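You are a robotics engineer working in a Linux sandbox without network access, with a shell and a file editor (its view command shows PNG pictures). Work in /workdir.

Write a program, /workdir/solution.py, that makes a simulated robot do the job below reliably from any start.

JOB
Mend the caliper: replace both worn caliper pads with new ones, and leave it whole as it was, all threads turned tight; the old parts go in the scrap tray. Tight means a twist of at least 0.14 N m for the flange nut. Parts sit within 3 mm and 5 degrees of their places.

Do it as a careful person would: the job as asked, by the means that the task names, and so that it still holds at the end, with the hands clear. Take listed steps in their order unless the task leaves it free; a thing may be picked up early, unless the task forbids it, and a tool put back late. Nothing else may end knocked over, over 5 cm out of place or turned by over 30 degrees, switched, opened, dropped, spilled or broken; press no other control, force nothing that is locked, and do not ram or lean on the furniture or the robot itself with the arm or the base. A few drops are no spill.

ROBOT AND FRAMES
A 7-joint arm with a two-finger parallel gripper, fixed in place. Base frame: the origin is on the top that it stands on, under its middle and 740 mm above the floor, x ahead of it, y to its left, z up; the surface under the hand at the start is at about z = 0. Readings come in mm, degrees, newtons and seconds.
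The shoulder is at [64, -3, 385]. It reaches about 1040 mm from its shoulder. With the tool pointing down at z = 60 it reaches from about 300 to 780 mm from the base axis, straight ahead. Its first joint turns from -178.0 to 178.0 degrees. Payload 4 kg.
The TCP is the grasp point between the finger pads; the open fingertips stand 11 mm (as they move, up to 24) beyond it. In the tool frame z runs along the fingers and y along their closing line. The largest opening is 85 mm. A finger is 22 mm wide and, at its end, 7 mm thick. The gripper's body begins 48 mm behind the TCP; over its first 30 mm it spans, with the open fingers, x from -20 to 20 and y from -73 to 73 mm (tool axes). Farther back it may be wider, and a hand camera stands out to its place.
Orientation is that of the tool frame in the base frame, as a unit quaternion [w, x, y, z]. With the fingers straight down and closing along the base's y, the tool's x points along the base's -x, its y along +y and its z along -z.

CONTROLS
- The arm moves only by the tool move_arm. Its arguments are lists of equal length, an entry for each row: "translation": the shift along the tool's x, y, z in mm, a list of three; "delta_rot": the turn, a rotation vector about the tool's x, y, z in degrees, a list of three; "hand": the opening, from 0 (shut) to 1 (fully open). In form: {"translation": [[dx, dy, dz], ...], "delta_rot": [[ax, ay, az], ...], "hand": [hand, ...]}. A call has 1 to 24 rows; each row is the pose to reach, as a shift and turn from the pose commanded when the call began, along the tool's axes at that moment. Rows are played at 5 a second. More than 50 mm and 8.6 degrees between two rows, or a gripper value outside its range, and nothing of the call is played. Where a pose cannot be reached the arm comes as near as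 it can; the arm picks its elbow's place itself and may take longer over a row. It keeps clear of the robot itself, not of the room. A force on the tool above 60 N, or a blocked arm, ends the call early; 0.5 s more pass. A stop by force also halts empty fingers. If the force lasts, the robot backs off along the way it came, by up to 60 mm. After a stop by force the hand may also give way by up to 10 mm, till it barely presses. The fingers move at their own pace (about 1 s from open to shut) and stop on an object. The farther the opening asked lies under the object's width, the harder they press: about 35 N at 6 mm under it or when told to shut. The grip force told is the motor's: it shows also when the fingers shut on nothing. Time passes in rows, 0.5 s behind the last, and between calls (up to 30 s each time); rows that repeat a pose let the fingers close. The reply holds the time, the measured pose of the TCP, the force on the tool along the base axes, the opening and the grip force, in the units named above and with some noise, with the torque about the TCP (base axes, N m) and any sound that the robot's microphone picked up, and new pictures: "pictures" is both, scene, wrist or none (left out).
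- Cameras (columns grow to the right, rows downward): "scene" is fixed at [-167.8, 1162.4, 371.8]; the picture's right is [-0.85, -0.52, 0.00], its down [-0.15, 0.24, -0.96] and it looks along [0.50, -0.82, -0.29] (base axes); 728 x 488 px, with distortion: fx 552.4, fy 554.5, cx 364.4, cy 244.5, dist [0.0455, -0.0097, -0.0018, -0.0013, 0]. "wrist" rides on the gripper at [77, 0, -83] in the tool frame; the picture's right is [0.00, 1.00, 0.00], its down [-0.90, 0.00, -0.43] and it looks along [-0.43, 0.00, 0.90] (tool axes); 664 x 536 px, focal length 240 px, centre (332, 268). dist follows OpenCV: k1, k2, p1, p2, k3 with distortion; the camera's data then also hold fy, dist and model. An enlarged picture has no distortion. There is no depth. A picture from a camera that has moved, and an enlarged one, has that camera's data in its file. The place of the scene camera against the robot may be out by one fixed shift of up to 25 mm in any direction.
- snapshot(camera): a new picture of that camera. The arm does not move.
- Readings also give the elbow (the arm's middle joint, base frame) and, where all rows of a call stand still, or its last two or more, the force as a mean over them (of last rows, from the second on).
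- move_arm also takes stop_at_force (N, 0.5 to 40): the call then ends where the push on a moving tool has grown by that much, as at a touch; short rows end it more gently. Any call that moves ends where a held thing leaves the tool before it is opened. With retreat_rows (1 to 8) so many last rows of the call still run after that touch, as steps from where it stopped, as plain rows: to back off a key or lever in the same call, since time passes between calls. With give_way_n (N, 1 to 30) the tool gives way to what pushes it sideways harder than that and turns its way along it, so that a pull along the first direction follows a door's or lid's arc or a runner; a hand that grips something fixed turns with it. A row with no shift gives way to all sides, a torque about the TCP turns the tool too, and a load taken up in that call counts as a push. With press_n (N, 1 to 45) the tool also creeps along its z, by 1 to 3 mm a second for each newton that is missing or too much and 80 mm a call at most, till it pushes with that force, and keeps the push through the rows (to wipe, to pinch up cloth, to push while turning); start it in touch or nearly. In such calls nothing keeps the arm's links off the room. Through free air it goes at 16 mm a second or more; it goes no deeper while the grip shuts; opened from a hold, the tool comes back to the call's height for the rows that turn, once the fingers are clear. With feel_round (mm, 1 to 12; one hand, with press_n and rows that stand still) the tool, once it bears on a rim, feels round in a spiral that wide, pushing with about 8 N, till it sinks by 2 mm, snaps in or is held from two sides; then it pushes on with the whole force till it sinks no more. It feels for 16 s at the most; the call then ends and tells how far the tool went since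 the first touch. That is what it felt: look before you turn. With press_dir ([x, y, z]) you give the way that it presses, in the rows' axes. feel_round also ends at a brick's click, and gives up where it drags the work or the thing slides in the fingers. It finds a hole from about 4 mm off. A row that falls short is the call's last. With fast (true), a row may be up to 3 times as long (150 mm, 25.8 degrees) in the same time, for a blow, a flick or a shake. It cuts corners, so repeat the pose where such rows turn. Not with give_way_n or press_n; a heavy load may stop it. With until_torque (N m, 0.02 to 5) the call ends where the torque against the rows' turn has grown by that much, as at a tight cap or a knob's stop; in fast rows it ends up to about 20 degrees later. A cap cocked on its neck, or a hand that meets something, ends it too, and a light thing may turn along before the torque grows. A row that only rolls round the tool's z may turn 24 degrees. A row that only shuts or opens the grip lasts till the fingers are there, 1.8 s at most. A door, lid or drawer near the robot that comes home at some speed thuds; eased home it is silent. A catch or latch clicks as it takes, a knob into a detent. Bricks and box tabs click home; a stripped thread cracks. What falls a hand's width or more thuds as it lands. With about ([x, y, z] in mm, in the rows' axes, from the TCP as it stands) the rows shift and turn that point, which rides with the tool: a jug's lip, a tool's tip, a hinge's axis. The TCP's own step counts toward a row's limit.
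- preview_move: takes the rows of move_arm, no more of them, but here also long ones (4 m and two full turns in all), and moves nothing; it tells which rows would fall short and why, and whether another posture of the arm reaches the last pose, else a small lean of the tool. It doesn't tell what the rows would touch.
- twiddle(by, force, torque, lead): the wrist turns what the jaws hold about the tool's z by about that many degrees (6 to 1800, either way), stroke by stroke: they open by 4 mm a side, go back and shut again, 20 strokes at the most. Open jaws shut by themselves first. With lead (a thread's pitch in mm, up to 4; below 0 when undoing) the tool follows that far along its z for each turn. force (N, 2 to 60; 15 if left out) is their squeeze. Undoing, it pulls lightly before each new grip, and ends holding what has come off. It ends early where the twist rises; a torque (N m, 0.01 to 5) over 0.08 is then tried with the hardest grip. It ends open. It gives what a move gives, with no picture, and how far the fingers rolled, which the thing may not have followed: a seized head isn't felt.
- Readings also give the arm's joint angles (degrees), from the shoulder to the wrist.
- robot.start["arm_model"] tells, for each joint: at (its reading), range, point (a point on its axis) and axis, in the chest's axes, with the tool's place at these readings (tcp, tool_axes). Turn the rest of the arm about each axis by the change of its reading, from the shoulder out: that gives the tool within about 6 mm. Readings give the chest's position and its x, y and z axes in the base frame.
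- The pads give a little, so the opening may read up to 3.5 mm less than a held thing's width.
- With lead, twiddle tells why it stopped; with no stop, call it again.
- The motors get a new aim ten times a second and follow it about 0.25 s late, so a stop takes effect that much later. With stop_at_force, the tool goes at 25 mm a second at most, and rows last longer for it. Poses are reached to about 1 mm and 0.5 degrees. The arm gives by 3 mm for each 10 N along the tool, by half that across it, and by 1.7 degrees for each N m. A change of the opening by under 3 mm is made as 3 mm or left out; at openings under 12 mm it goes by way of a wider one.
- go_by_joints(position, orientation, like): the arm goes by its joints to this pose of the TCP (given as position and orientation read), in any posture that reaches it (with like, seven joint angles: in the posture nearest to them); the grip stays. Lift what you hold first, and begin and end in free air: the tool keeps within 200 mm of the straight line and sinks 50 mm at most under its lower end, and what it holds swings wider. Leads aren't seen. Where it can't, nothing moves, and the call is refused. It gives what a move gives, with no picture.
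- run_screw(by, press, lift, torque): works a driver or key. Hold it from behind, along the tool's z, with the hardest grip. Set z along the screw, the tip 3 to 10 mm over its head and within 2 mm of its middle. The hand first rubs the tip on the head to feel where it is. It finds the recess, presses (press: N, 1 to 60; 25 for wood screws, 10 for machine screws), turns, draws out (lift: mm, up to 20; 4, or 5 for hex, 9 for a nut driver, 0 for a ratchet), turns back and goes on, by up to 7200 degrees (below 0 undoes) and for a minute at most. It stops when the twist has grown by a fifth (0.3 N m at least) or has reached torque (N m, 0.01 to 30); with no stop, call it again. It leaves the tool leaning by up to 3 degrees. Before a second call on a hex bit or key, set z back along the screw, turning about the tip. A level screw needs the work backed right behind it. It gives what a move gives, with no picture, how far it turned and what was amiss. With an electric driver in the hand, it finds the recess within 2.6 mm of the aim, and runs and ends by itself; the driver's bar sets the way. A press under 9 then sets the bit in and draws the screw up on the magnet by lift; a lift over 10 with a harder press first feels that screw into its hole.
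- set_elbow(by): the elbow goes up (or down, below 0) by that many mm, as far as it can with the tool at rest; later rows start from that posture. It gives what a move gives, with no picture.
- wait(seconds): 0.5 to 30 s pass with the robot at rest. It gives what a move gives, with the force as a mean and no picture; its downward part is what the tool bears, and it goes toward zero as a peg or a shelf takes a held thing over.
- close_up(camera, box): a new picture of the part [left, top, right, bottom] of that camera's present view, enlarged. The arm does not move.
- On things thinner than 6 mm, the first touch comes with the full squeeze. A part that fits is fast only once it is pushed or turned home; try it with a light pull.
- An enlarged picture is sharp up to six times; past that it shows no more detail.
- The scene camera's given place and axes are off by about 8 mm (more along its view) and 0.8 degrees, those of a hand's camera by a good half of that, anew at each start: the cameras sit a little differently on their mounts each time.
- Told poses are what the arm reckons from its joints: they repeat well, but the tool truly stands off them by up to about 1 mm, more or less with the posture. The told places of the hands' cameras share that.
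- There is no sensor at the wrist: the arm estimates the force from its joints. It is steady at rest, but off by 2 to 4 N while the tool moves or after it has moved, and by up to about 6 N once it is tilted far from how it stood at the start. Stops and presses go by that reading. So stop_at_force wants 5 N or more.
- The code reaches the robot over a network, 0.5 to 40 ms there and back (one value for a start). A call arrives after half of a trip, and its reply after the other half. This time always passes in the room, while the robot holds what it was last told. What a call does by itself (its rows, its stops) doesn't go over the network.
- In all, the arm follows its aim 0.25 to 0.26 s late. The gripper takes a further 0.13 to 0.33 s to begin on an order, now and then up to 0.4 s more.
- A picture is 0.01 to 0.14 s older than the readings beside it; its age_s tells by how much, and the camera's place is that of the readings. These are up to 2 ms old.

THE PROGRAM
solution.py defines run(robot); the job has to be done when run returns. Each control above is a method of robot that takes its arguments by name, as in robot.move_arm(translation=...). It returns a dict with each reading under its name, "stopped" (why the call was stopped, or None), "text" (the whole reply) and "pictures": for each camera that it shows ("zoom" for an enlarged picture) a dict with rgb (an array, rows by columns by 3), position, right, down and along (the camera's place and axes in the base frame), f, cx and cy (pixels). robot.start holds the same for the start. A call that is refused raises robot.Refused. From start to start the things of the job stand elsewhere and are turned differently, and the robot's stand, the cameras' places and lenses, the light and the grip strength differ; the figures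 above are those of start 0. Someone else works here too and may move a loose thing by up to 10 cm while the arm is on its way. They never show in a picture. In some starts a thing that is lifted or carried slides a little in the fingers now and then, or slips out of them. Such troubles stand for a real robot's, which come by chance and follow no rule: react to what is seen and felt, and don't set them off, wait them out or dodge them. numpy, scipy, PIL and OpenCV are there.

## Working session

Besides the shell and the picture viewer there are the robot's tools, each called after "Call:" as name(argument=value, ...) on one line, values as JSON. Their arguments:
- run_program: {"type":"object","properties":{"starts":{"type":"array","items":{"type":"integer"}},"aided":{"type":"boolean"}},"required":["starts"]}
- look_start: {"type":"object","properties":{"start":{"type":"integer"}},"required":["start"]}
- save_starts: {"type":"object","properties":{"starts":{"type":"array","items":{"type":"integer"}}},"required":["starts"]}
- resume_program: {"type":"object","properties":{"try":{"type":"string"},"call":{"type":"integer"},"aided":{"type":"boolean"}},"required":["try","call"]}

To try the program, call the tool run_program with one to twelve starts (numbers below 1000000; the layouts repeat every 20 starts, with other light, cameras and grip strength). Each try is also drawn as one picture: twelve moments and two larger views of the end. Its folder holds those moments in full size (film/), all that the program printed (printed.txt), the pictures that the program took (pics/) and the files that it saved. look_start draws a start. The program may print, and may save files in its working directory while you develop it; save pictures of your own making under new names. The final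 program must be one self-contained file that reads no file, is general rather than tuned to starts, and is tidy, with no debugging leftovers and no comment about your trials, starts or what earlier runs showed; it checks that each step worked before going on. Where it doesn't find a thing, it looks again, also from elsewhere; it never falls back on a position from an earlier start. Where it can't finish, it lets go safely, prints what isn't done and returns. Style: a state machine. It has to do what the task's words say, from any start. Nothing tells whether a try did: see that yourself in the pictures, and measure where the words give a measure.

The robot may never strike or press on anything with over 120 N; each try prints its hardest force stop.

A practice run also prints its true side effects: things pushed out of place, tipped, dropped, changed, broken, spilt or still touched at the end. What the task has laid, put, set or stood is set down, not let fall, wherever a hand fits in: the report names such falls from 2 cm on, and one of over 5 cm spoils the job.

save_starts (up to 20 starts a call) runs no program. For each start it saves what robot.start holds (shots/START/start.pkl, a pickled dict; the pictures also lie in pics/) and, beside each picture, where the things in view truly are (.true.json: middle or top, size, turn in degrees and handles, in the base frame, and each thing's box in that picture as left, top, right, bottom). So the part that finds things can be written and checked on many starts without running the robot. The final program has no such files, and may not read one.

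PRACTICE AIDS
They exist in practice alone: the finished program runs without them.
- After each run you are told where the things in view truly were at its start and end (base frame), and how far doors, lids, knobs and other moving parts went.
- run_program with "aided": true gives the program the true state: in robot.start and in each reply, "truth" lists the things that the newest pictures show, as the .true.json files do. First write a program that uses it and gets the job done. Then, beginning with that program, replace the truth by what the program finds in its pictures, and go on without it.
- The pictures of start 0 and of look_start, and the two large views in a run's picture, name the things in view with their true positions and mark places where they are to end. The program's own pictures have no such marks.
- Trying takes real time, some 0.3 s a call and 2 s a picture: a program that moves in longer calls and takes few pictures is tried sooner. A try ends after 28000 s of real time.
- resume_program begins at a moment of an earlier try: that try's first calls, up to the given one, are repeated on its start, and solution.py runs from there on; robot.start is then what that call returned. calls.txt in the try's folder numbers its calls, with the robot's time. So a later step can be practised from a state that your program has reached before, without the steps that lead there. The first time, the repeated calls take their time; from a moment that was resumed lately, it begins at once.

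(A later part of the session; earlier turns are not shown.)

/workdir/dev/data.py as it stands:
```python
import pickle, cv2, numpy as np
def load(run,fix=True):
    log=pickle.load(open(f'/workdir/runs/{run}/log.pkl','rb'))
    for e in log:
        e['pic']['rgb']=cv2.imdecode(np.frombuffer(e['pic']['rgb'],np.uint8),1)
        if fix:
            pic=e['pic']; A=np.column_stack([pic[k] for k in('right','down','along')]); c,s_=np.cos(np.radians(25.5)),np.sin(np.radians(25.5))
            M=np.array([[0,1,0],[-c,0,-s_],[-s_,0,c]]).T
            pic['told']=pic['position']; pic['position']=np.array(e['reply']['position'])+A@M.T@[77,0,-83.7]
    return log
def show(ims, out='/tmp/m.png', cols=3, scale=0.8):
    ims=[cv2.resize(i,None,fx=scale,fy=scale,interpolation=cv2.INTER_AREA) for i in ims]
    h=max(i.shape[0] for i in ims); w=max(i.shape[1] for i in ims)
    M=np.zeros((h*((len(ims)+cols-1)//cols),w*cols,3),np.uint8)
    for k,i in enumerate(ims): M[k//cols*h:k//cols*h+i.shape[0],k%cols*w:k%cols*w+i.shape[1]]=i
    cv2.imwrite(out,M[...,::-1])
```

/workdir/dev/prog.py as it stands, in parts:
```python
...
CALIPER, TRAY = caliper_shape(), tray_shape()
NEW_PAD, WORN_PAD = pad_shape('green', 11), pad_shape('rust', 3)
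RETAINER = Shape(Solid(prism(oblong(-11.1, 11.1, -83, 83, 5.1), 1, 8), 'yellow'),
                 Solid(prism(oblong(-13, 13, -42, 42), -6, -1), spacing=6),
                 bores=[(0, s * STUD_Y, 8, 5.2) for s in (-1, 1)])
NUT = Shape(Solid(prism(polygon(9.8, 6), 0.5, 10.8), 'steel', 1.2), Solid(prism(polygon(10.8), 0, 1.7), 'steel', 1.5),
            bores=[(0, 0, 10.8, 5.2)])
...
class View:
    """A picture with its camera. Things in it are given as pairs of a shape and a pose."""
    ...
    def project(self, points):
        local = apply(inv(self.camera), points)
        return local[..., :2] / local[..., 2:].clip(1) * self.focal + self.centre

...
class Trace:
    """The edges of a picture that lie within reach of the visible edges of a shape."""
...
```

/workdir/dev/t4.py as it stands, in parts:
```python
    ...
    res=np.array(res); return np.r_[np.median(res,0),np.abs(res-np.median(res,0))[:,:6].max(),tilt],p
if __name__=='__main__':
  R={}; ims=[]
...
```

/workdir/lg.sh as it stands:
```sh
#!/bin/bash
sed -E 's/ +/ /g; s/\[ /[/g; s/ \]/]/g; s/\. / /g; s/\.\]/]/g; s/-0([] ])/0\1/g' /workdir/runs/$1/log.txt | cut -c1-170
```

Call:
run_program(starts=[2,4,8,9,10,11,12,13,14,15,16,17], aided=true)

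```text
start 2: the program ran to its end; ended at 510 s after 279 calls; force stops 0; side effects: none; picture: runs/014_start2/film.png
truly, at the start (base frame, mm): pad retainer middle [275.0, 430.0, 92.0], turned -90.0 degrees; new caliper pad middle [236.0, 200.0, 45.0], turned -90.0 degrees; new caliper pad middle [311.0, 200.0, 45.0], turned -90.0 degrees; flange nut middle [275.0, 500.0, 104.0], turned -90.0 degrees; flange nut middle [275.0, 360.0, 104.0], turned -90.0 degrees; worn caliper pad middle [256.0, 430.0, 73.0], turned -90.0 degrees; worn caliper pad middle [294.0, 430.0, 73.0], turned 90.0 degrees; scrap top [275.0, 680.0, 16.0], turned -90.0 degrees; brake caliper middle [275.0, 430.0, 63.0], turned -90.0 degrees; caliper board middle [305.0, 430.0, 13.0], turned -90.0 degrees; caliper leaflet middle [580.0, 430.0, 133.0], turned -90.0 degrees
truly, at the end (base frame, mm): pad retainer middle [275.0, 431.0, 92.0], turned -90.0 degrees; new caliper pad middle [290.0, 431.0, 73.0], turned 90.0 degrees; new caliper pad middle [260.0, 430.0, 73.0], turned -90.0 degrees; flange nut middle [388.0, 281.0, 18.0], turned 150.0 degrees; flange nut middle [275.0, 360.0, 113.0], turned 30.0 degrees; worn caliper pad middle [276.0, 723.0, 20.0], turned -180.0 degrees; worn caliper pad middle [276.0, 648.0, 20.0], turned 0.0 degrees; scrap top [275.0, 680.0, 16.0], turned -90.0 degrees; brake caliper middle [275.0, 430.0, 63.0], turned -90.0 degrees; caliper board middle [305.0, 430.0, 13.0], turned -90.0 degrees; caliper leaflet middle [580.0, 430.0, 133.0], turned -90.0 degrees; scrap tray middle [275.0, 680.0, 27.0], turned -90.0 degrees
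RUN_DOWN_NUT: the flange nut is not on its stud
RUN_DOWN_NUT: the flange nut is not on its stud
RUN_DOWN_NUT: the flange nut is not on its stud
RUN_DOWN_NUT: the flange nut is not on its stud
RUN_DOWN_NUT: the flange nut is not on its stud
RUN_DOWN_NUT: the flange nut is not on its stud
RUN_DOWN_NUT: the flange nut is not on its stud
RUN_DOWN_NUT: the flange nut is not on its stud
Not done: start nut, start nut
clock 509.9

start 4: the program ran to its end; ended at 672 s after 396 calls; force stops 0; side effects: none; picture: runs/014_start4/film.png
truly, at the start (base frame, mm): pad retainer middle [225.0, 530.0, 92.0], turned -90.0 degrees; new caliper pad middle [185.0, 300.0, 45.0], turned -90.0 degrees; new caliper pad middle [260.0, 300.0, 45.0], turned -90.0 degrees; flange nut middle [225.0, 600.0, 104.0], turned -90.0 degrees; flange nut middle [225.0, 460.0, 104.0], turned -90.0 degrees; worn caliper pad middle [206.0, 530.0, 73.0], turned -90.0 degrees; worn caliper pad middle [244.0, 530.0, 73.0], turned 90.0 degrees; scrap top [225.0, 780.0, 16.0], turned -90.0 degrees; brake caliper middle [225.0, 530.0, 63.0], turned -90.0 degrees; caliper board middle [255.0, 530.0, 13.0], turned -90.0 degrees; caliper leaflet middle [529.0, 534.0, 133.0], turned -89.0 degrees
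truly, at the end (base frame, mm): pad retainer middle [225.0, 530.0, 92.0], turned -90.0 degrees; new caliper pad middle [210.0, 530.0, 73.0], turned -90.0 degrees; new caliper pad middle [240.0, 530.0, 73.0], turned 90.0 degrees; flange nut middle [336.0, 381.0, 18.0], turned 149.0 degrees; flange nut middle [225.0, 460.0, 113.0], turned 151.0 degrees; worn caliper pad middle [224.0, 819.0, 20.0], turned -180.0 degrees; worn caliper pad middle [224.0, 747.0, 20.0], turned 0.0 degrees; scrap top [225.0, 780.0, 16.0], turned -90.0 degrees; brake caliper middle [225.0, 530.0, 63.0], turned -90.0 degrees; caliper board middle [255.0, 530.0, 13.0], turned -90.0 degrees; caliper leaflet middle [529.0, 534.0, 133.0], turned -89.0 degrees; scrap tray middle [225.0, 780.0, 27.0], turned -90.0 degrees
RUN_DOWN_NUT: the flange nut is not on its stud
START_NUT: the flange nut is stuck
RUN_DOWN_NUT: the flange nut is not on its stud
RUN_DOWN_NUT: the flange nut is not on its stud
RUN_DOWN_NUT: the flange nut is not on its stud
RUN_DOWN_NUT: the flange nut is not on its stud
RUN_DOWN_NUT: the flange nut is not on its stud
RUN_DOWN_NUT: the flange nut is not on its stud
Not done: start nut, start nut
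clock 671.9

start 8: the program ran to its end; ended at 524 s after 280 calls; force stops 0; side effects: none; picture: runs/014_start8/film.png
truly, at the start (base frame, mm): pad retainer middle [275.0, 530.0, 92.0], turned -90.0 degrees; new caliper pad middle [235.0, 300.0, 45.0], turned -90.0 degrees; new caliper pad middle [310.0, 300.0, 45.0], turned -90.0 degrees; flange nut middle [275.0, 600.0, 104.0], turned -90.0 degrees; flange nut middle [275.0, 460.0, 104.0], turned -90.0 degrees; worn caliper pad middle [256.0, 530.0, 73.0], turned -90.0 degrees; worn caliper pad middle [294.0, 530.0, 73.0], turned 90.0 degrees; scrap top [275.0, 780.0, 16.0], turned -90.0 degrees
truly, at the end (base frame, mm): pad retainer middle [275.0, 531.0, 92.0], turned -90.0 degrees; new caliper pad middle [260.0, 531.0, 73.0], turned -90.0 degrees; new caliper pad middle [290.0, 530.0, 73.0], turned 90.0 degrees; flange nut middle [387.0, 382.0, 18.0], turned 150.0 degrees; flange nut middle [275.0, 461.0, 113.0], turned 31.0 degrees; worn caliper pad middle [275.0, 820.0, 20.0], turned -179.0 degrees; worn caliper pad middle [275.0, 748.0, 20.0], turned 0.0 degrees; scrap top [275.0, 780.0, 16.0], turned -90.0 degrees; brake caliper middle [275.0, 531.0, 63.0], turned -90.0 degrees; caliper board middle [305.0, 530.0, 13.0], turned -90.0 degrees; caliper leaflet middle [579.0, 530.0, 133.0], turned -90.0 degrees; scrap tray middle [275.0, 780.0, 27.0], turned -90.0 degrees
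RUN_DOWN_NUT: the flange nut is not on its stud
RUN_DOWN_NUT: the flange nut is not on its stud
RUN_DOWN_NUT: the flange nut is not on its stud
RUN_DOWN_NUT: the flange nut is not on its stud
RUN_DOWN_NUT: the flange nut is not on its stud
RUN_DOWN_NUT: the flange nut is not on its stud
RUN_DOWN_NUT: the flange nut is not on its stud
RUN_DOWN_NUT: the flange nut is not on its stud
Not done: start nut, start nut
clock 523.9

start 9: the program ran to its end; ended at 536 s after 300 calls; force stops 0; side effects: none; picture: runs/014_start9/film.png
truly, at the start (base frame, mm): pad retainer middle [275.0, 480.0, 92.0], turned -90.0 degrees; new caliper pad middle [235.0, 250.0, 45.0], turned -90.0 degrees; new caliper pad middle [310.0, 250.0, 45.0], turned -90.0 degrees; flange nut middle [275.0, 550.0, 104.0], turned -90.0 degrees; flange nut middle [275.0, 410.0, 104.0], turned -90.0 degrees; worn caliper pad middle [256.0, 480.0, 73.0], turned -90.0 degrees; worn caliper pad middle [294.0, 480.0, 73.0], turned 90.0 degrees; scrap top [275.0, 730.0, 16.0], turned -90.0 degrees; brake caliper middle [275.0, 480.0, 63.0], turned -90.0 degrees
truly, at the end (base frame, mm): pad retainer middle [275.0, 481.0, 92.0], turned -90.0 degrees; new caliper pad middle [261.0, 481.0, 73.0], turned -90.0 degrees; new caliper pad middle [290.0, 481.0, 73.0], turned 90.0 degrees; flange nut middle [387.0, 331.0, 18.0], turned 30.0 degrees; flange nut middle [275.0, 410.0, 113.0], turned 150.0 degrees; worn caliper pad middle [275.0, 770.0, 20.0], turned 180.0 degrees; worn caliper pad middle [275.0, 699.0, 20.0], turned 0.0 degrees; scrap top [275.0, 730.0, 16.0], turned -90.0 degrees; brake caliper middle [275.0, 480.0, 63.0], turned -90.0 degrees; caliper board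 middle [305.0, 480.0, 13.0], turned -90.0 degrees; caliper leaflet middle [568.0, 470.0, 133.0], turned -90.0 degrees; scrap tray middle [275.0, 730.0, 27.0], turned -90.0 degrees
PARK_NUT: the flange nut is stuck
FIT_RETAINER: the fingers missed the pad retainer
RUN_DOWN_NUT: the flange nut is not on its stud
RUN_DOWN_NUT: the flange nut is not on its stud
RUN_DOWN_NUT: the flange nut is not on its stud
RUN_DOWN_NUT: the flange nut is not on its stud
RUN_DOWN_NUT: the flange nut is not on its stud
RUN_DOWN_NUT: the flange nut is not on its stud
Not done: start nut, start nut
clock 536.5

start 10: the program ran to its end; ended at 518 s after 285 calls; force stops 0; side effects: none; picture: runs/014_start10/film.png
truly, at the start (base frame, mm): pad retainer middle [225.0, 530.0, 92.0], turned -90.0 degrees; new caliper pad middle [185.0, 300.0, 45.0], turned -90.0 degrees; new caliper pad middle [260.0, 300.0, 45.0], turned -90.0 degrees; flange nut middle [225.0, 600.0, 104.0], turned -90.0 degrees; flange nut middle [225.0, 460.0, 104.0], turned -90.0 degrees; worn caliper pad middle [206.0, 530.0, 73.0], turned -90.0 degrees; worn caliper pad middle [244.0, 530.0, 73.0], turned 90.0 degrees; scrap top [225.0, 780.0, 16.0], turned -90.0 degrees; brake caliper middle [225.0, 530.0, 63.0], turned -90.0 degrees; caliper board middle [255.0, 530.0, 13.0], turned -90.0 degrees; caliper leaflet middle [521.0, 531.0, 133.0], turned -92.0 degrees; scrap tray middle [225.0, 780.0, 27.0], turned -90.0 degrees
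truly, at the end (base frame, mm): pad retainer middle [225.0, 531.0, 92.0], turned -90.0 degrees; new caliper pad middle [210.0, 531.0, 73.0], turned -90.0 degrees; new caliper pad middle [240.0, 530.0, 73.0], turned 90.0 degrees; flange nut middle [336.0, 379.0, 18.0], turned 150.0 degrees; flange nut middle [225.0, 460.0, 113.0], turned 150.0 degrees; worn caliper pad middle [225.0, 823.0, 20.0], turned 180.0 degrees; worn caliper pad middle [225.0, 748.0, 20.0], turned 0.0 degrees; scrap top [225.0, 780.0, 16.0], turned -90.0 degrees; brake caliper middle [225.0, 530.0, 63.0], turned -90.0 degrees; caliper board middle [255.0, 530.0, 13.0], turned -90.0 degrees; caliper leaflet middle [521.0, 531.0, 133.0], turned -92.0 degrees; scrap tray middle [225.0, 780.0, 27.0], turned -90.0 degrees
FIT_RETAINER: the fingers missed the pad retainer
RUN_DOWN_NUT: the flange nut is not on its stud
RUN_DOWN_NUT: the flange nut is not on its stud
RUN_DOWN_NUT: the flange nut is not on its stud
RUN_DOWN_NUT: the flange nut is not on its stud
RUN_DOWN_NUT: the flange nut is not on its stud
RUN_DOWN_NUT: the flange nut is not on its stud
RUN_DOWN_NUT: the flange nut is not on its stud
Not done: start nut, start nut
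clock 518.2

start 11: the program ran to its end; ended at 503 s after 279 calls; force stops 0; side effects: none; picture: runs/014_start11/film.png
truly, at the start (base frame, mm): pad retainer middle [275.0, 480.0, 92.0], turned -90.0 degrees; new caliper pad middle [235.0, 250.0, 45.0], turned -90.0 degrees; new caliper pad middle [310.0, 250.0, 45.0], turned -90.0 degrees; flange nut middle [275.0, 550.0, 104.0], turned -90.0 degrees; flange nut middle [275.0, 410.0, 104.0], turned -90.0 degrees; worn caliper pad middle [256.0, 480.0, 73.0], turned -90.0 degrees; worn caliper pad middle [294.0, 480.0, 73.0], turned 90.0 degrees; scrap top [275.0, 730.0, 16.0], turned -90.0 degrees; brake caliper middle [275.0, 480.0, 63.0], turned -90.0 degrees; caliper board middle [305.0, 480.0, 13.0], turned -90.0 degrees
truly, at the end (base frame, mm): pad retainer middle [275.0, 480.0, 92.0], turned -90.0 degrees; new caliper pad middle [260.0, 481.0, 73.0], turned -90.0 degrees; new caliper pad middle [290.0, 481.0, 73.0], turned 90.0 degrees; flange nut middle [388.0, 331.0, 18.0], turned 150.0 degrees; flange nut middle [275.0, 410.0, 113.0], turned 150.0 degrees; worn caliper pad middle [276.0, 769.0, 20.0], turned 180.0 degrees; worn caliper pad middle [276.0, 698.0, 20.0], turned 1.0 degrees; scrap top [275.0, 730.0, 16.0], turned -90.0 degrees; brake caliper middle [275.0, 480.0, 63.0], turned -90.0 degrees; caliper board middle [305.0, 480.0, 13.0], turned -90.0 degrees; caliper leaflet middle [577.0, 487.0, 133.0], turned -89.0 degrees; scrap tray middle [275.0, 730.0, 27.0], turned -90.0 degrees
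RUN_DOWN_NUT: the flange nut is not on its stud
RUN_DOWN_NUT: the flange nut is not on its stud
RUN_DOWN_NUT: the flange nut is not on its stud
RUN_DOWN_NUT: the flange nut is not on its stud
RUN_DOWN_NUT: the flange nut is not on its stud
RUN_DOWN_NUT: the flange nut is not on its stud
RUN_DOWN_NUT: the flange nut is not on its stud
RUN_DOWN_NUT: the flange nut is not on its stud
Not done: start nut, start nut
clock 503.1

start 12: the program ran to its end; ended at 776 s after 404 calls; force stops 0; side effects: none; picture: runs/014_start12/film.png
truly, at the start (base frame, mm): pad retainer middle [225.0, 530.0, 92.0], turned -90.0 degrees; new caliper pad middle [185.0, 300.0, 45.0], turned -90.0 degrees; new caliper pad middle [260.0, 300.0, 45.0], turned -90.0 degrees; flange nut middle [225.0, 600.0, 104.0], turned -90.0 degrees; flange nut middle [225.0, 460.0, 104.0], turned -90.0 degrees; worn caliper pad middle [206.0, 530.0, 73.0], turned -90.0 degrees; worn caliper pad middle [244.0, 530.0, 73.0], turned 90.0 degrees; scrap top [225.0, 780.0, 16.0], turned -90.0 degrees; brake caliper middle [225.0, 530.0, 63.0], turned -90.0 degrees; caliper board middle [255.0, 530.0, 13.0], turned -90.0 degrees; caliper leaflet middle [517.0, 546.0, 133.0], turned -89.0 degrees
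truly, at the end (base frame, mm): pad retainer middle [225.0, 530.0, 92.0], turned -90.0 degrees; new caliper pad middle [210.0, 530.0, 73.0], turned -90.0 degrees; new caliper pad middle [240.0, 530.0, 73.0], turned 90.0 degrees; flange nut middle [225.0, 600.0, 104.0], turned 131.0 degrees; flange nut middle [225.0, 460.0, 104.0], turned 131.0 degrees; worn caliper pad middle [224.0, 820.0, 20.0], turned 180.0 degrees; worn caliper pad middle [225.0, 747.0, 20.0], turned 0.0 degrees; scrap top [225.0, 780.0, 16.0], turned -90.0 degrees; brake caliper middle [225.0, 530.0, 63.0], turned -90.0 degrees; caliper board middle [255.0, 530.0, 13.0], turned -90.0 degrees; caliper leaflet middle [517.0, 546.0, 133.0], turned -89.0 degrees; scrap tray middle [225.0, 780.0, 27.0], turned -90.0 degrees
RUN_DOWN_NUT: the flange nut is not on its stud
clock 776.0

start 13: the program ran to its end; ended at 923 s after 562 calls; force stops 0; side effects: none; picture: runs/014_start13/film.png
truly, at the start (base frame, mm): pad retainer middle [225.0, 430.0, 92.0], turned -90.0 degrees; new caliper pad middle [185.0, 200.0, 45.0], turned -90.0 degrees; new caliper pad middle [260.0, 200.0, 45.0], turned -90.0 degrees; flange nut middle [225.0, 500.0, 104.0], turned -90.0 degrees; flange nut middle [225.0, 360.0, 104.0], turned -90.0 degrees; worn caliper pad middle [206.0, 430.0, 73.0], turned -90.0 degrees; worn caliper pad middle [244.0, 430.0, 73.0], turned 90.0 degrees; scrap top [225.0, 680.0, 16.0], turned -90.0 degrees; caliper leaflet middle [520.0, 430.0, 133.0], turned -89.0 degrees; brake caliper middle [225.0, 430.0, 63.0], turned -90.0 degrees; caliper board middle [255.0, 430.0, 13.0], turned -90.0 degrees
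truly, at the end (base frame, mm): pad retainer middle [345.0, 453.0, 19.0], turned -90.0 degrees; new caliper pad middle [343.0, 235.0, 51.0], turned 91.0 degrees; new caliper pad middle [210.0, 431.0, 73.0], turned -90.0 degrees; flange nut middle [338.0, 282.0, 18.0], turned -90.0 degrees; flange nut middle [337.0, 332.0, 18.0], turned 30.0 degrees; worn caliper pad middle [225.0, 722.0, 20.0], turned 180.0 degrees; worn caliper pad middle [224.0, 649.0, 20.0], turned 0.0 degrees; scrap top [225.0, 681.0, 16.0], turned -90.0 degrees; brake caliper middle [225.0, 431.0, 63.0], turned -90.0 degrees; caliper leaflet middle [520.0, 430.0, 133.0], turned -89.0 degrees; caliper board middle [255.0, 431.0, 13.0], turned -90.0 degrees; blue shorts middle [246.0, -74.0, 33.0], its own corners (two of the hem, then the upper outer ends) [[237.0, -126.0, 1.0], [354.0, -121.0, 1.0], [368.0, -13.0, 3.0], [219.0, 14.0, 3.0]], the middle of its top edge [324.0, -57.0, 1.0], 18% lying open
FIT_PAD: the new pad does not go down into its place
FIT_PAD: the new pad does not go down into its place
FIT_PAD: the arm fell short of a pose
RECOVER: the arm fell short of a pose
FIT_PAD: the new pad does not go down into its place
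FIT_PAD: the new pad does not go down into its place
FIT_PAD: the new pad does not go down into its place
FIT_PAD: the new pad does not go down into its place
Not done: fit pad, fit retainer, start nut, start nut
clock 922.8

start 14: the program ran to its end; ended at 560 s after 298 calls; force stops 0; side effects: none; picture: runs/014_start14/film.png
truly, at the start (base frame, mm): pad retainer middle [275.0, 480.0, 92.0], turned -90.0 degrees; new caliper pad middle [235.0, 250.0, 45.0], turned -90.0 degrees; new caliper pad middle [310.0, 250.0, 45.0], turned -90.0 degrees; flange nut middle [275.0, 550.0, 104.0], turned -90.0 degrees; flange nut middle [275.0, 410.0, 104.0], turned -90.0 degrees; worn caliper pad middle [256.0, 480.0, 73.0], turned -90.0 degrees; worn caliper pad middle [294.0, 480.0, 73.0], turned 90.0 degrees; scrap top [275.0, 730.0, 16.0], turned -90.0 degrees; brake caliper middle [275.0, 480.0, 63.0], turned -90.0 degrees; caliper board middle [305.0, 480.0, 13.0], turned -90.0 degrees; scrap tray middle [275.0, 730.0, 27.0], turned -90.0 degrees
truly, at the end (base frame, mm): pad retainer middle [275.0, 481.0, 92.0], turned -90.0 degrees; new caliper pad middle [289.0, 481.0, 73.0], turned 90.0 degrees; new caliper pad middle [260.0, 481.0, 73.0], turned -90.0 degrees; flange nut middle [387.0, 332.0, 18.0], turned 30.0 degrees; flange nut middle [275.0, 411.0, 113.0], turned 90.0 degrees; worn caliper pad middle [274.0, 770.0, 20.0], turned -180.0 degrees; worn caliper pad middle [274.0, 699.0, 20.0], turned 0.0 degrees; scrap top [275.0, 730.0, 16.0], turned -90.0 degrees; brake caliper middle [275.0, 481.0, 63.0], turned -90.0 degrees; caliper board middle [305.0, 480.0, 13.0], turned -90.0 degrees; caliper leaflet middle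 [572.0, 454.0, 133.0], turned -92.0 degrees; scrap tray middle [275.0, 730.0, 27.0], turned -90.0 degrees
PARK_NUT: stopped in row 5: the held thing left the tool; the commanded pose is now the measured one
RUN_DOWN_NUT: the flange nut is not on its stud
RUN_DOWN_NUT: the flange nut is not on its stud
RUN_DOWN_NUT: the flange nut is not on its stud
RUN_DOWN_NUT: the flange nut is not on its stud
RUN_DOWN_NUT: the flange nut is not on its stud
RUN_DOWN_NUT: the flange nut is not on its stud
RUN_DOWN_NUT: the flange nut is not on its stud
Not done: start nut, start nut
clock 559.9

start 15: the program ran to its end; ended at 524 s after 293 calls; force stops 0; side effects: none; picture: runs/014_start15/film.png
truly, at the start (base frame, mm): pad retainer middle [275.0, 480.0, 92.0], turned -90.0 degrees; new caliper pad middle [235.0, 250.0, 45.0], turned -90.0 degrees; new caliper pad middle [310.0, 250.0, 45.0], turned -90.0 degrees; flange nut middle [275.0, 550.0, 104.0], turned -90.0 degrees; flange nut middle [275.0, 410.0, 104.0], turned -90.0 degrees; worn caliper pad middle [256.0, 480.0, 73.0], turned -90.0 degrees; worn caliper pad middle [294.0, 480.0, 73.0], turned 90.0 degrees; scrap top [275.0, 730.0, 16.0], turned -90.0 degrees; brake caliper middle [275.0, 480.0, 63.0], turned -90.0 degrees; caliper board middle [305.0, 480.0, 13.0], turned -90.0 degrees
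truly, at the end (base frame, mm): pad retainer middle [420.0, 559.0, 19.0], turned -85.0 degrees; new caliper pad middle [260.0, 480.0, 73.0], turned -90.0 degrees; new caliper pad middle [290.0, 480.0, 73.0], turned 90.0 degrees; flange nut middle [388.0, 331.0, 18.0], turned 30.0 degrees; flange nut middle [387.0, 380.0, 18.0], turned 150.0 degrees; worn caliper pad middle [275.0, 773.0, 20.0], turned 180.0 degrees; worn caliper pad middle [274.0, 697.0, 20.0], turned 0.0 degrees; scrap top [275.0, 730.0, 16.0], turned -90.0 degrees; caliper leaflet middle [577.0, 454.0, 133.0], turned -91.0 degrees; brake caliper middle [275.0, 480.0, 63.0], turned -90.0 degrees; caliper board middle [305.0, 480.0, 13.0], turned -90.0 degrees; scrap tray middle [275.0, 730.0, 27.0], turned -90.0 degrees
PARK_RETAINER: the fingers missed the pad retainer
FIT_RETAINER: the fingers met something above the pad retainer
FIT_RETAINER: the fingers missed the pad retainer
FIT_RETAINER: the fingers missed the pad retainer
FIT_RETAINER: the fingers missed the pad retainer
FIT_RETAINER: the fingers missed the pad retainer
FIT_RETAINER: the fingers missed the pad retainer
FIT_RETAINER: the fingers missed the pad retainer
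Not done: fit retainer, start nut, start nut
clock 523.8

start 16: the program ran to its end; ended at 746 s after 372 calls; force stops 0; side effects: none; picture: runs/014_start16/film.png
truly, at the start (base frame, mm): pad retainer middle [275.0, 480.0, 92.0], turned -90.0 degrees; new caliper pad middle [235.0, 250.0, 45.0], turned -90.0 degrees; new caliper pad middle [310.0, 250.0, 45.0], turned -90.0 degrees; flange nut middle [275.0, 550.0, 104.0], turned -90.0 degrees; flange nut middle [275.0, 410.0, 104.0], turned -90.0 degrees; worn caliper pad middle [256.0, 480.0, 73.0], turned -90.0 degrees; worn caliper pad middle [294.0, 480.0, 73.0], turned 90.0 degrees; scrap top [275.0, 730.0, 16.0], turned -90.0 degrees
truly, at the end (base frame, mm): pad retainer middle [275.0, 481.0, 92.0], turned -90.0 degrees; new caliper pad middle [290.0, 481.0, 73.0], turned 90.0 degrees; new caliper pad middle [260.0, 481.0, 73.0], turned -90.0 degrees; flange nut middle [275.0, 550.0, 104.0], turned 4.0 degrees; flange nut middle [275.0, 410.0, 104.0], turned 123.0 degrees; worn caliper pad middle [275.0, 772.0, 20.0], turned 180.0 degrees; worn caliper pad middle [275.0, 699.0, 20.0], turned 0.0 degrees; scrap top [275.0, 730.0, 16.0], turned -90.0 degrees; brake caliper middle [275.0, 480.0, 63.0], turned -90.0 degrees; caliper board middle [305.0, 480.0, 13.0], turned -90.0 degrees; caliper leaflet middle [557.0, 467.0, 133.0], turned -90.0 degrees; scrap tray middle [275.0, 730.0, 27.0], turned -90.0 degrees
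clock 745.9

start 17: the program ran to its end; ended at 527 s after 249 calls; force stops 1, the hardest at 62 N; side effects: none; picture: runs/014_start17/film.png
truly, at the start (base frame, mm): pad retainer middle [225.0, 430.0, 92.0], turned -90.0 degrees; new caliper pad middle [185.0, 200.0, 45.0], turned -90.0 degrees; new caliper pad middle [260.0, 200.0, 45.0], turned -90.0 degrees; flange nut middle [225.0, 500.0, 104.0], turned -90.0 degrees; flange nut middle [225.0, 360.0, 104.0], turned -90.0 degrees; worn caliper pad middle [206.0, 430.0, 73.0], turned -90.0 degrees; worn caliper pad middle [244.0, 430.0, 73.0], turned 90.0 degrees; scrap top [225.0, 680.0, 16.0], turned -90.0 degrees; brake caliper middle [225.0, 430.0, 63.0], turned -90.0 degrees; caliper board middle [255.0, 430.0, 13.0], turned -90.0 degrees; scrap tray middle [225.0, 680.0, 27.0], turned -90.0 degrees
truly, at the end (base frame, mm): pad retainer middle [345.0, 452.0, 19.0], turned -90.0 degrees; new caliper pad middle [185.0, 200.0, 45.0], turned -90.0 degrees; new caliper pad middle [260.0, 200.0, 45.0], turned -90.0 degrees; flange nut middle [337.0, 280.0, 18.0], turned 30.0 degrees; flange nut middle [338.0, 331.0, 18.0], turned 30.0 degrees; worn caliper pad middle [206.0, 430.0, 73.0], turned -90.0 degrees; worn caliper pad middle [244.0, 430.0, 73.0], turned 90.0 degrees; scrap top [225.0, 680.0, 16.0], turned -90.0 degrees; brake caliper middle [225.0, 430.0, 63.0], turned -90.0 degrees; caliper board middle [255.0, 430.0, 13.0], turned -90.0 degrees; caliper leaflet middle [522.0, 410.0, 133.0], turned -93.0 degrees
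FIND_CALIPER: stopped in row 11: the force on the tool passed its limit at 62 N (the readings are from after the stop); the commanded pose is now the measured one
PARK_NUT: the flange nut is stuck
PARK_NUT: the flange nut is stuck
SCRAP_PAD: the worn pad is seen at a different place each time
SCRAP_PAD: the worn pad is seen at a different place each time
SCRAP_PAD: the worn pad is seen at a different place each time
SCRAP_PAD: the worn pad is seen at a different place each time
SCRAP_PAD: the worn pad is seen at a different place each time
Not done: scrap pad, scrap pad, fit pad, fit pad, fit retainer, start nut, start nut
clock 526.6
```

```bash
cd /workdir; ./lg.sh 014_start11 | grep -A22 -m1 "== START_NUT"; echo; for s in 2 4 8 9 10 11 12 13 14 15 16 17; do echo $s $(./lg.sh 014_start$s | grep mount | cut -d' ' -f2-); done; echo; ./lg.sh 014_start17 | head -12;  ./lg.sh 014_start17 | grep -A14 -m1 "== SCRAP"
```

```text
440 == START_NUT
442 fit nut pic 50 0.77 [111.7 -100.4 0 -0.2 0 0] err [-0.6 0.1 -0.7] tilt 0
446 lower short 0.2 lateral [-0.7 0.4] hand [111 -100 27 -120.4 -0.1 0.1] F [1.8, 2.1, 0.3]
448 fingers 0 16.8 31.6
452 fit nut pic 51 0.58 in hand [0.1 0 -27.2 120 0.6 -1] err [-0.5 -0.3 -0.5] tilt 0
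452 caliper [-0.4 -0.1 0 0 0 0]
456 lower short -0.6 lateral [-0.2 -0.2] hand [-0.8 -70.7 122.6 -120 1 0.1] F [0.9, 1.2, 1.7]
458 fingers 30.0 30.0 0.0
460 fit nut pic 53 0.52 [0 -70 96.5 0.3 0 0] err [-0.4 0.3 0.8] tilt 0
460 == RUN_DOWN_NUT
465 fit nut pic 54 0.46 [0 -70 104.9 30 0 0] err [-0.4 0.2 9.2] tilt 0 <<<<
465 !! RUN_DOWN_NUT: the flange nut is not on its stud
465 == RECOVER
466 fingers 42.4 42.0 0.0
468 fit nut pic 55 0.62 [-0.1 -70 96.2 60 0 0] err [-0.5 0.2 0.5] tilt 0
468 == RUN_DOWN_NUT
470 fit nut pic 56 0.47 [0 -70 103.9 49.3 0 0] err [-0.4 0.2 8.2] tilt 0 <<<<
470 !! RUN_DOWN_NUT: the flange nut is not on its stud
470 == RECOVER
471 fingers 42.4 42.4 0.1
473 fit nut pic 57 0.63 [-0.1 -70.1 96.4 60.1 0 0] err [-0.5 0.2 0.7] tilt 0
473 == RUN_DOWN_NUT
475 fit nut pic 58 0.45 [-0.1 -70.1 103.1 65.5 0 0] err [-0.5 0.2 7.4] tilt 0 <<<<

2 mount [-1.8 -0.7 1.6 -0.1 -0.1 -0.2] caliper [274.7 429.7 11.1 0 0 0] white [1.09, 1.0, 0.91]
4 mount [4 0.5 -5 0.3 0.1 0.2] caliper [224.7 530.1 11.9 0 0 0] white [1.08, 1.01, 0.9]
8 mount [3.2 -1.5 -12.9 0.1 -0.2 0.2] caliper [275.6 530.7 12.4 0.1 0 0] white [1.05, 0.99, 0.96]
9 mount [-0.9 -3 -2.9 -0.3 0.2 0.3] caliper [275.4 479.6 11.6 -0.1 0 0] white [1.04, 1.0, 0.96]
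10 mount [-1.8 -3.2 1.8 -0.1 0.3 0.3] caliper [224.7 530.5 12 0 0 0] white [1.07, 1.0, 0.93]
11 mount [0.8 3.2 7.8 -0.5 -0.5 0.1] caliper [274.4 480.2 11.9 0.1 0 0] white [1.07, 1.0, 0.93]
12 mount [3.1 1.4 -10.8 0.1 0.6 -0.3] caliper [224.5 529.9 11.8 0.1 0 0] white [1.07, 1.0, 0.92]
13 mount [-2.3 0.9 -1.6 0.1 0 -0.2] caliper [224.8 431.1 11.4 0.2 0 0] white [1.06, 0.99, 0.95]
14 mount [-1.7 4.1 11.4 0.2 -0.1 0.1] caliper [275.6 480 11.9 0 0 0] white [0.97, 0.99, 1.02]
15 mount [1.6 1 -4.6 0.3 0.3 0.1] caliper [274.6 480.1 11.6 -0.1 0 0] white [1.06, 0.99, 0.96]
16 mount [1.3 4 6.1 0.1 -0.1 0.1] caliper [274.8 480.1 12 0.1 0 0] white [1.02, 1.01, 0.97]
17 mount [-2.4 2 1.3 -0.3 -0.4 0.6] caliper [224.4 429 11.4 0.1 0 0] white [1.07, 0.99, 0.94]

0 == FIND_CALIPER
2 fit caliper pic 1 0.16 [679.3 246.9 12 -45 0 0] err [454.3 -183.1 -0.1] tilt 0 <<<<
10 !! FIND_CALIPER: stopped in row 11: the force on the tool passed its limit at 62 N (the readings are from after the stop); the commanded pose is now the measured one
10 == RECOVER
11 fingers 85.0 85.3 0.2
13 == FIND_CALIPER
13 fit caliper pic 2 0.32 [214.6 426.1 12 -0.1 0 0] 
17 fit caliper pic 3 0.53 [222.8 422.7 12 -0.1 0 0] err [-2.2 -7.3 -0.1] tilt 0 <<<<
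17 == CALIBRATE
30 mount [-2.4 2 1.3 -0.3 -0.4 0.6] caliper [224.4 429 11.4 0.1 0 0] white [1.07, 0.99, 0.94]
30 == SURVEY
33 fit tray pic 13 0.47 [-0.3 249.5 0 -0.1 0 0] err [-1.5 -1.5 -0.6] tilt 0
361 == SCRAP_PAD
364 fit tray pic 41 0.65 [0.8 250.4 0 -0.1 0 0] err [-0.4 -0.7 -0.6] tilt 0
369 fit worn pic 42 0.20 [-18.8 0.3 28.9 0 0 0] err [1 -0.7 0.4] tilt 0
373 fit worn pic 43 0.46 [-20.1 0 27.7 0 0.1 0] err [-0.1 -1 -0.9] tilt 0
378 fit worn pic 44 0.13 [-18.9 0.6 29.1 0 0.1 0] err [1 -0.5 0.5] tilt 0
383 fit worn pic 45 0.46 [-20.1 0.2 27.7 0 0.2 0] err [-0.1 -0.9 -0.8] tilt 0
387 fit worn pic 46 0.21 [-19.1 0 28.9 0 0.2 0] err [0.9 -1 0.4] tilt 0
392 fit worn pic 47 0.31 [-20.1 0.2 27.7 0 0.3 0] err [-0.1 -0.8 -0.9] tilt 0
392 !! SCRAP_PAD: the worn pad is seen at a different place each time
392 == RECOVER
393 fingers 85.0 84.7 0.0
395 fit worn pic 48 0.46 [-20.3 0.2 27.6 0 0.3 0] err [-0.2 -0.9 -1] tilt 0
395 == SCRAP_PAD
397 fit tray pic 49 0.66 [1 250 0 0 0 0] err [-0.2 -1 -0.6] tilt 0
402 fit worn pic 50 0.19 [-19.1 0.3 28.8 0 0.3 0] err [0.9 -0.7 0.2] tilt 0
```

```bash
cd /workdir/dev; cat > pv.py <<'E'
"""pv.py run:pic ... -> /tmp/m.png with the logged fits"""
import sys,pickle,importlib
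from prog import *
from data import show
np.set_printoptions(legacy='1.25',suppress=True,linewidth=200,precision=2)
SH={'caliper':CALIPER,'nut':NUT,'ret':RETAINER,'new':NEW_PAD,'worn':WORN_PAD,'tray':TRAY}
_C={}
def six(M): return np.r_[M[:3,3],Rotation.from_matrix(M[:3,:3]).as_euler('ZYX',degrees=True)].round(1)
def pics(run):
    if run not in _C:
        if len(_C)>3: _C.clear()
        _C[run]=pickle.load(open(f'/workdir/runs/{run}/pics.pkl','rb'))
    return _C[run]
def view(run,n):
    e=pics(run)[n]; pic=dict(e,rgb=cv2.imdecode(np.frombuffer(e['jpg'],np.uint8),1))
    return View(pic,e['camera'],e['white'],e['hand'],e['gap']),e
def draw(view,items,others=(),gamma=.8):
    im=np.uint8(255*(np.clip(view.image,0,255)/255)**gamma).copy()
    for sh,pl in items:
        t=Trace(view,sh,pl,1,others)
        if len(t.points):
            for q,o in zip(view.project(t.points),t.outline): cv2.circle(im,tuple(np.int32(q*16)),16,(255,0,0) if o else (0,255,255),-1,cv2.LINE_AA,4)
    return im
if __name__=='__main__':
    ims=[]
    for a in sys.argv[1:]:
        run,ns=a.split(':')
        for n in ns.split(','):
            v,e=view(run,int(n)); f=e.get('fits',[])
            im=draw(v,[(SH[x[0]],x[1]) for x in f],[(SH[a],b) for a,b in f[0][3]] if f else ())
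            cv2.putText(im,f'{run} {n}',(5,20),0,.7,(255,255,255),2); ims.append(im)
    show(ims,cols=min(4,len(ims)),scale=.62 if len(ims)>2 else .9)
E
python3 pv.py 014_start11:53,54,56 014_start17:42,43,1 014_start2:54,56; cd ..;  ./lg.sh 014_start15 | grep -A22 -m1 "== FIT_RET"; ./lg.sh 014_start15 | grep -A6 -m1 "== PARK_RET"
```

```text
437 == FIT_RETAINER
439 fit ret pic 48 0.65 [120.5 22.1 6 0.1 0 0] err [-0.9 0.1 -0.4] tilt 0
445 lower short 7.6 lateral [4 0.2] hand [124.4 51.3 37.7 -89.9 0 0.2] F [0.3, -0.2, 0.8]
445 !! FIT_RETAINER: the fingers met something above the pad retainer
445 == RECOVER
447 fingers 47.0 46.7 0.1
449 fit ret pic 49 0.01 [125.7 24.4 6 -4.9 0 0] err [-19.6 -54.6 -0.4] tilt 0 <<<<
452 fit ret pic 50 0.00 [124.3 18.9 6 4.3 0 0] err [-21 -60.1 -0.4] tilt 0 <<<<
452 fit ret pic 52 0.35 [146.3 60.9 6 4.8 0 0] err [1 -18.2 -0.4] tilt 0 <<<<
452 fit ret pic 53 0.10 [245 -177.7 13 -98 90 -97.1] err [100.5 -256.8 5.6] tilt 0 <<<<
452 == FIT_RETAINER
455 fit ret pic 54 0.34 [146.2 60.5 6 4.8 0 0] err [0.9 -18.5 -0.4] tilt 0 <<<<
459 lower short 0.0 lateral [-0.1 0.3] hand [143.7 89.7 30.1 -85.2 0.1 0.2] F [0.1, 0.7, 0.6]
461 fingers 0 25.5 40.7
461 !! FIT_RETAINER: the fingers missed the pad retainer
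461 == RECOVER
462 fingers 37.5 37.6 0.0
464 fit ret pic 55 0.34 [146.3 61 6 4.8 0 0] err [1 -18 -0.4] tilt 0 <<<<
464 == FIT_RETAINER
467 fit ret pic 56 0.34 [146.2 60.9 6 4.8 0 0] err [0.9 -18.2 -0.4] tilt 0 <<<<
471 lower short -0.2 lateral [0 0.3] hand [143.7 90 29.9 -85.2 0 0.2] F [0.3, -0.1, -0.6]
473 fingers 0 25.5 40.9
473 !! FIT_RETAINER: the fingers missed the pad retainer
279 == PARK_RETAINER
283 fit ret pic 27 0.73 [-0.1 -1.6 78.1 0 0 0] err [-0.5 -1.5 -1.3] tilt 0
287 lower short -0.3 lateral [-0.1 -0.3] hand [-0.3 27.1 101.9 -89.9 0 0.3] F [1.1, -0.6, 0.7]
289 fingers 0 25.5 40.1
289 !! PARK_RETAINER: the fingers missed the pad retainer
289 == RECOVER
290 fingers 37.5 37.6 0.0
```

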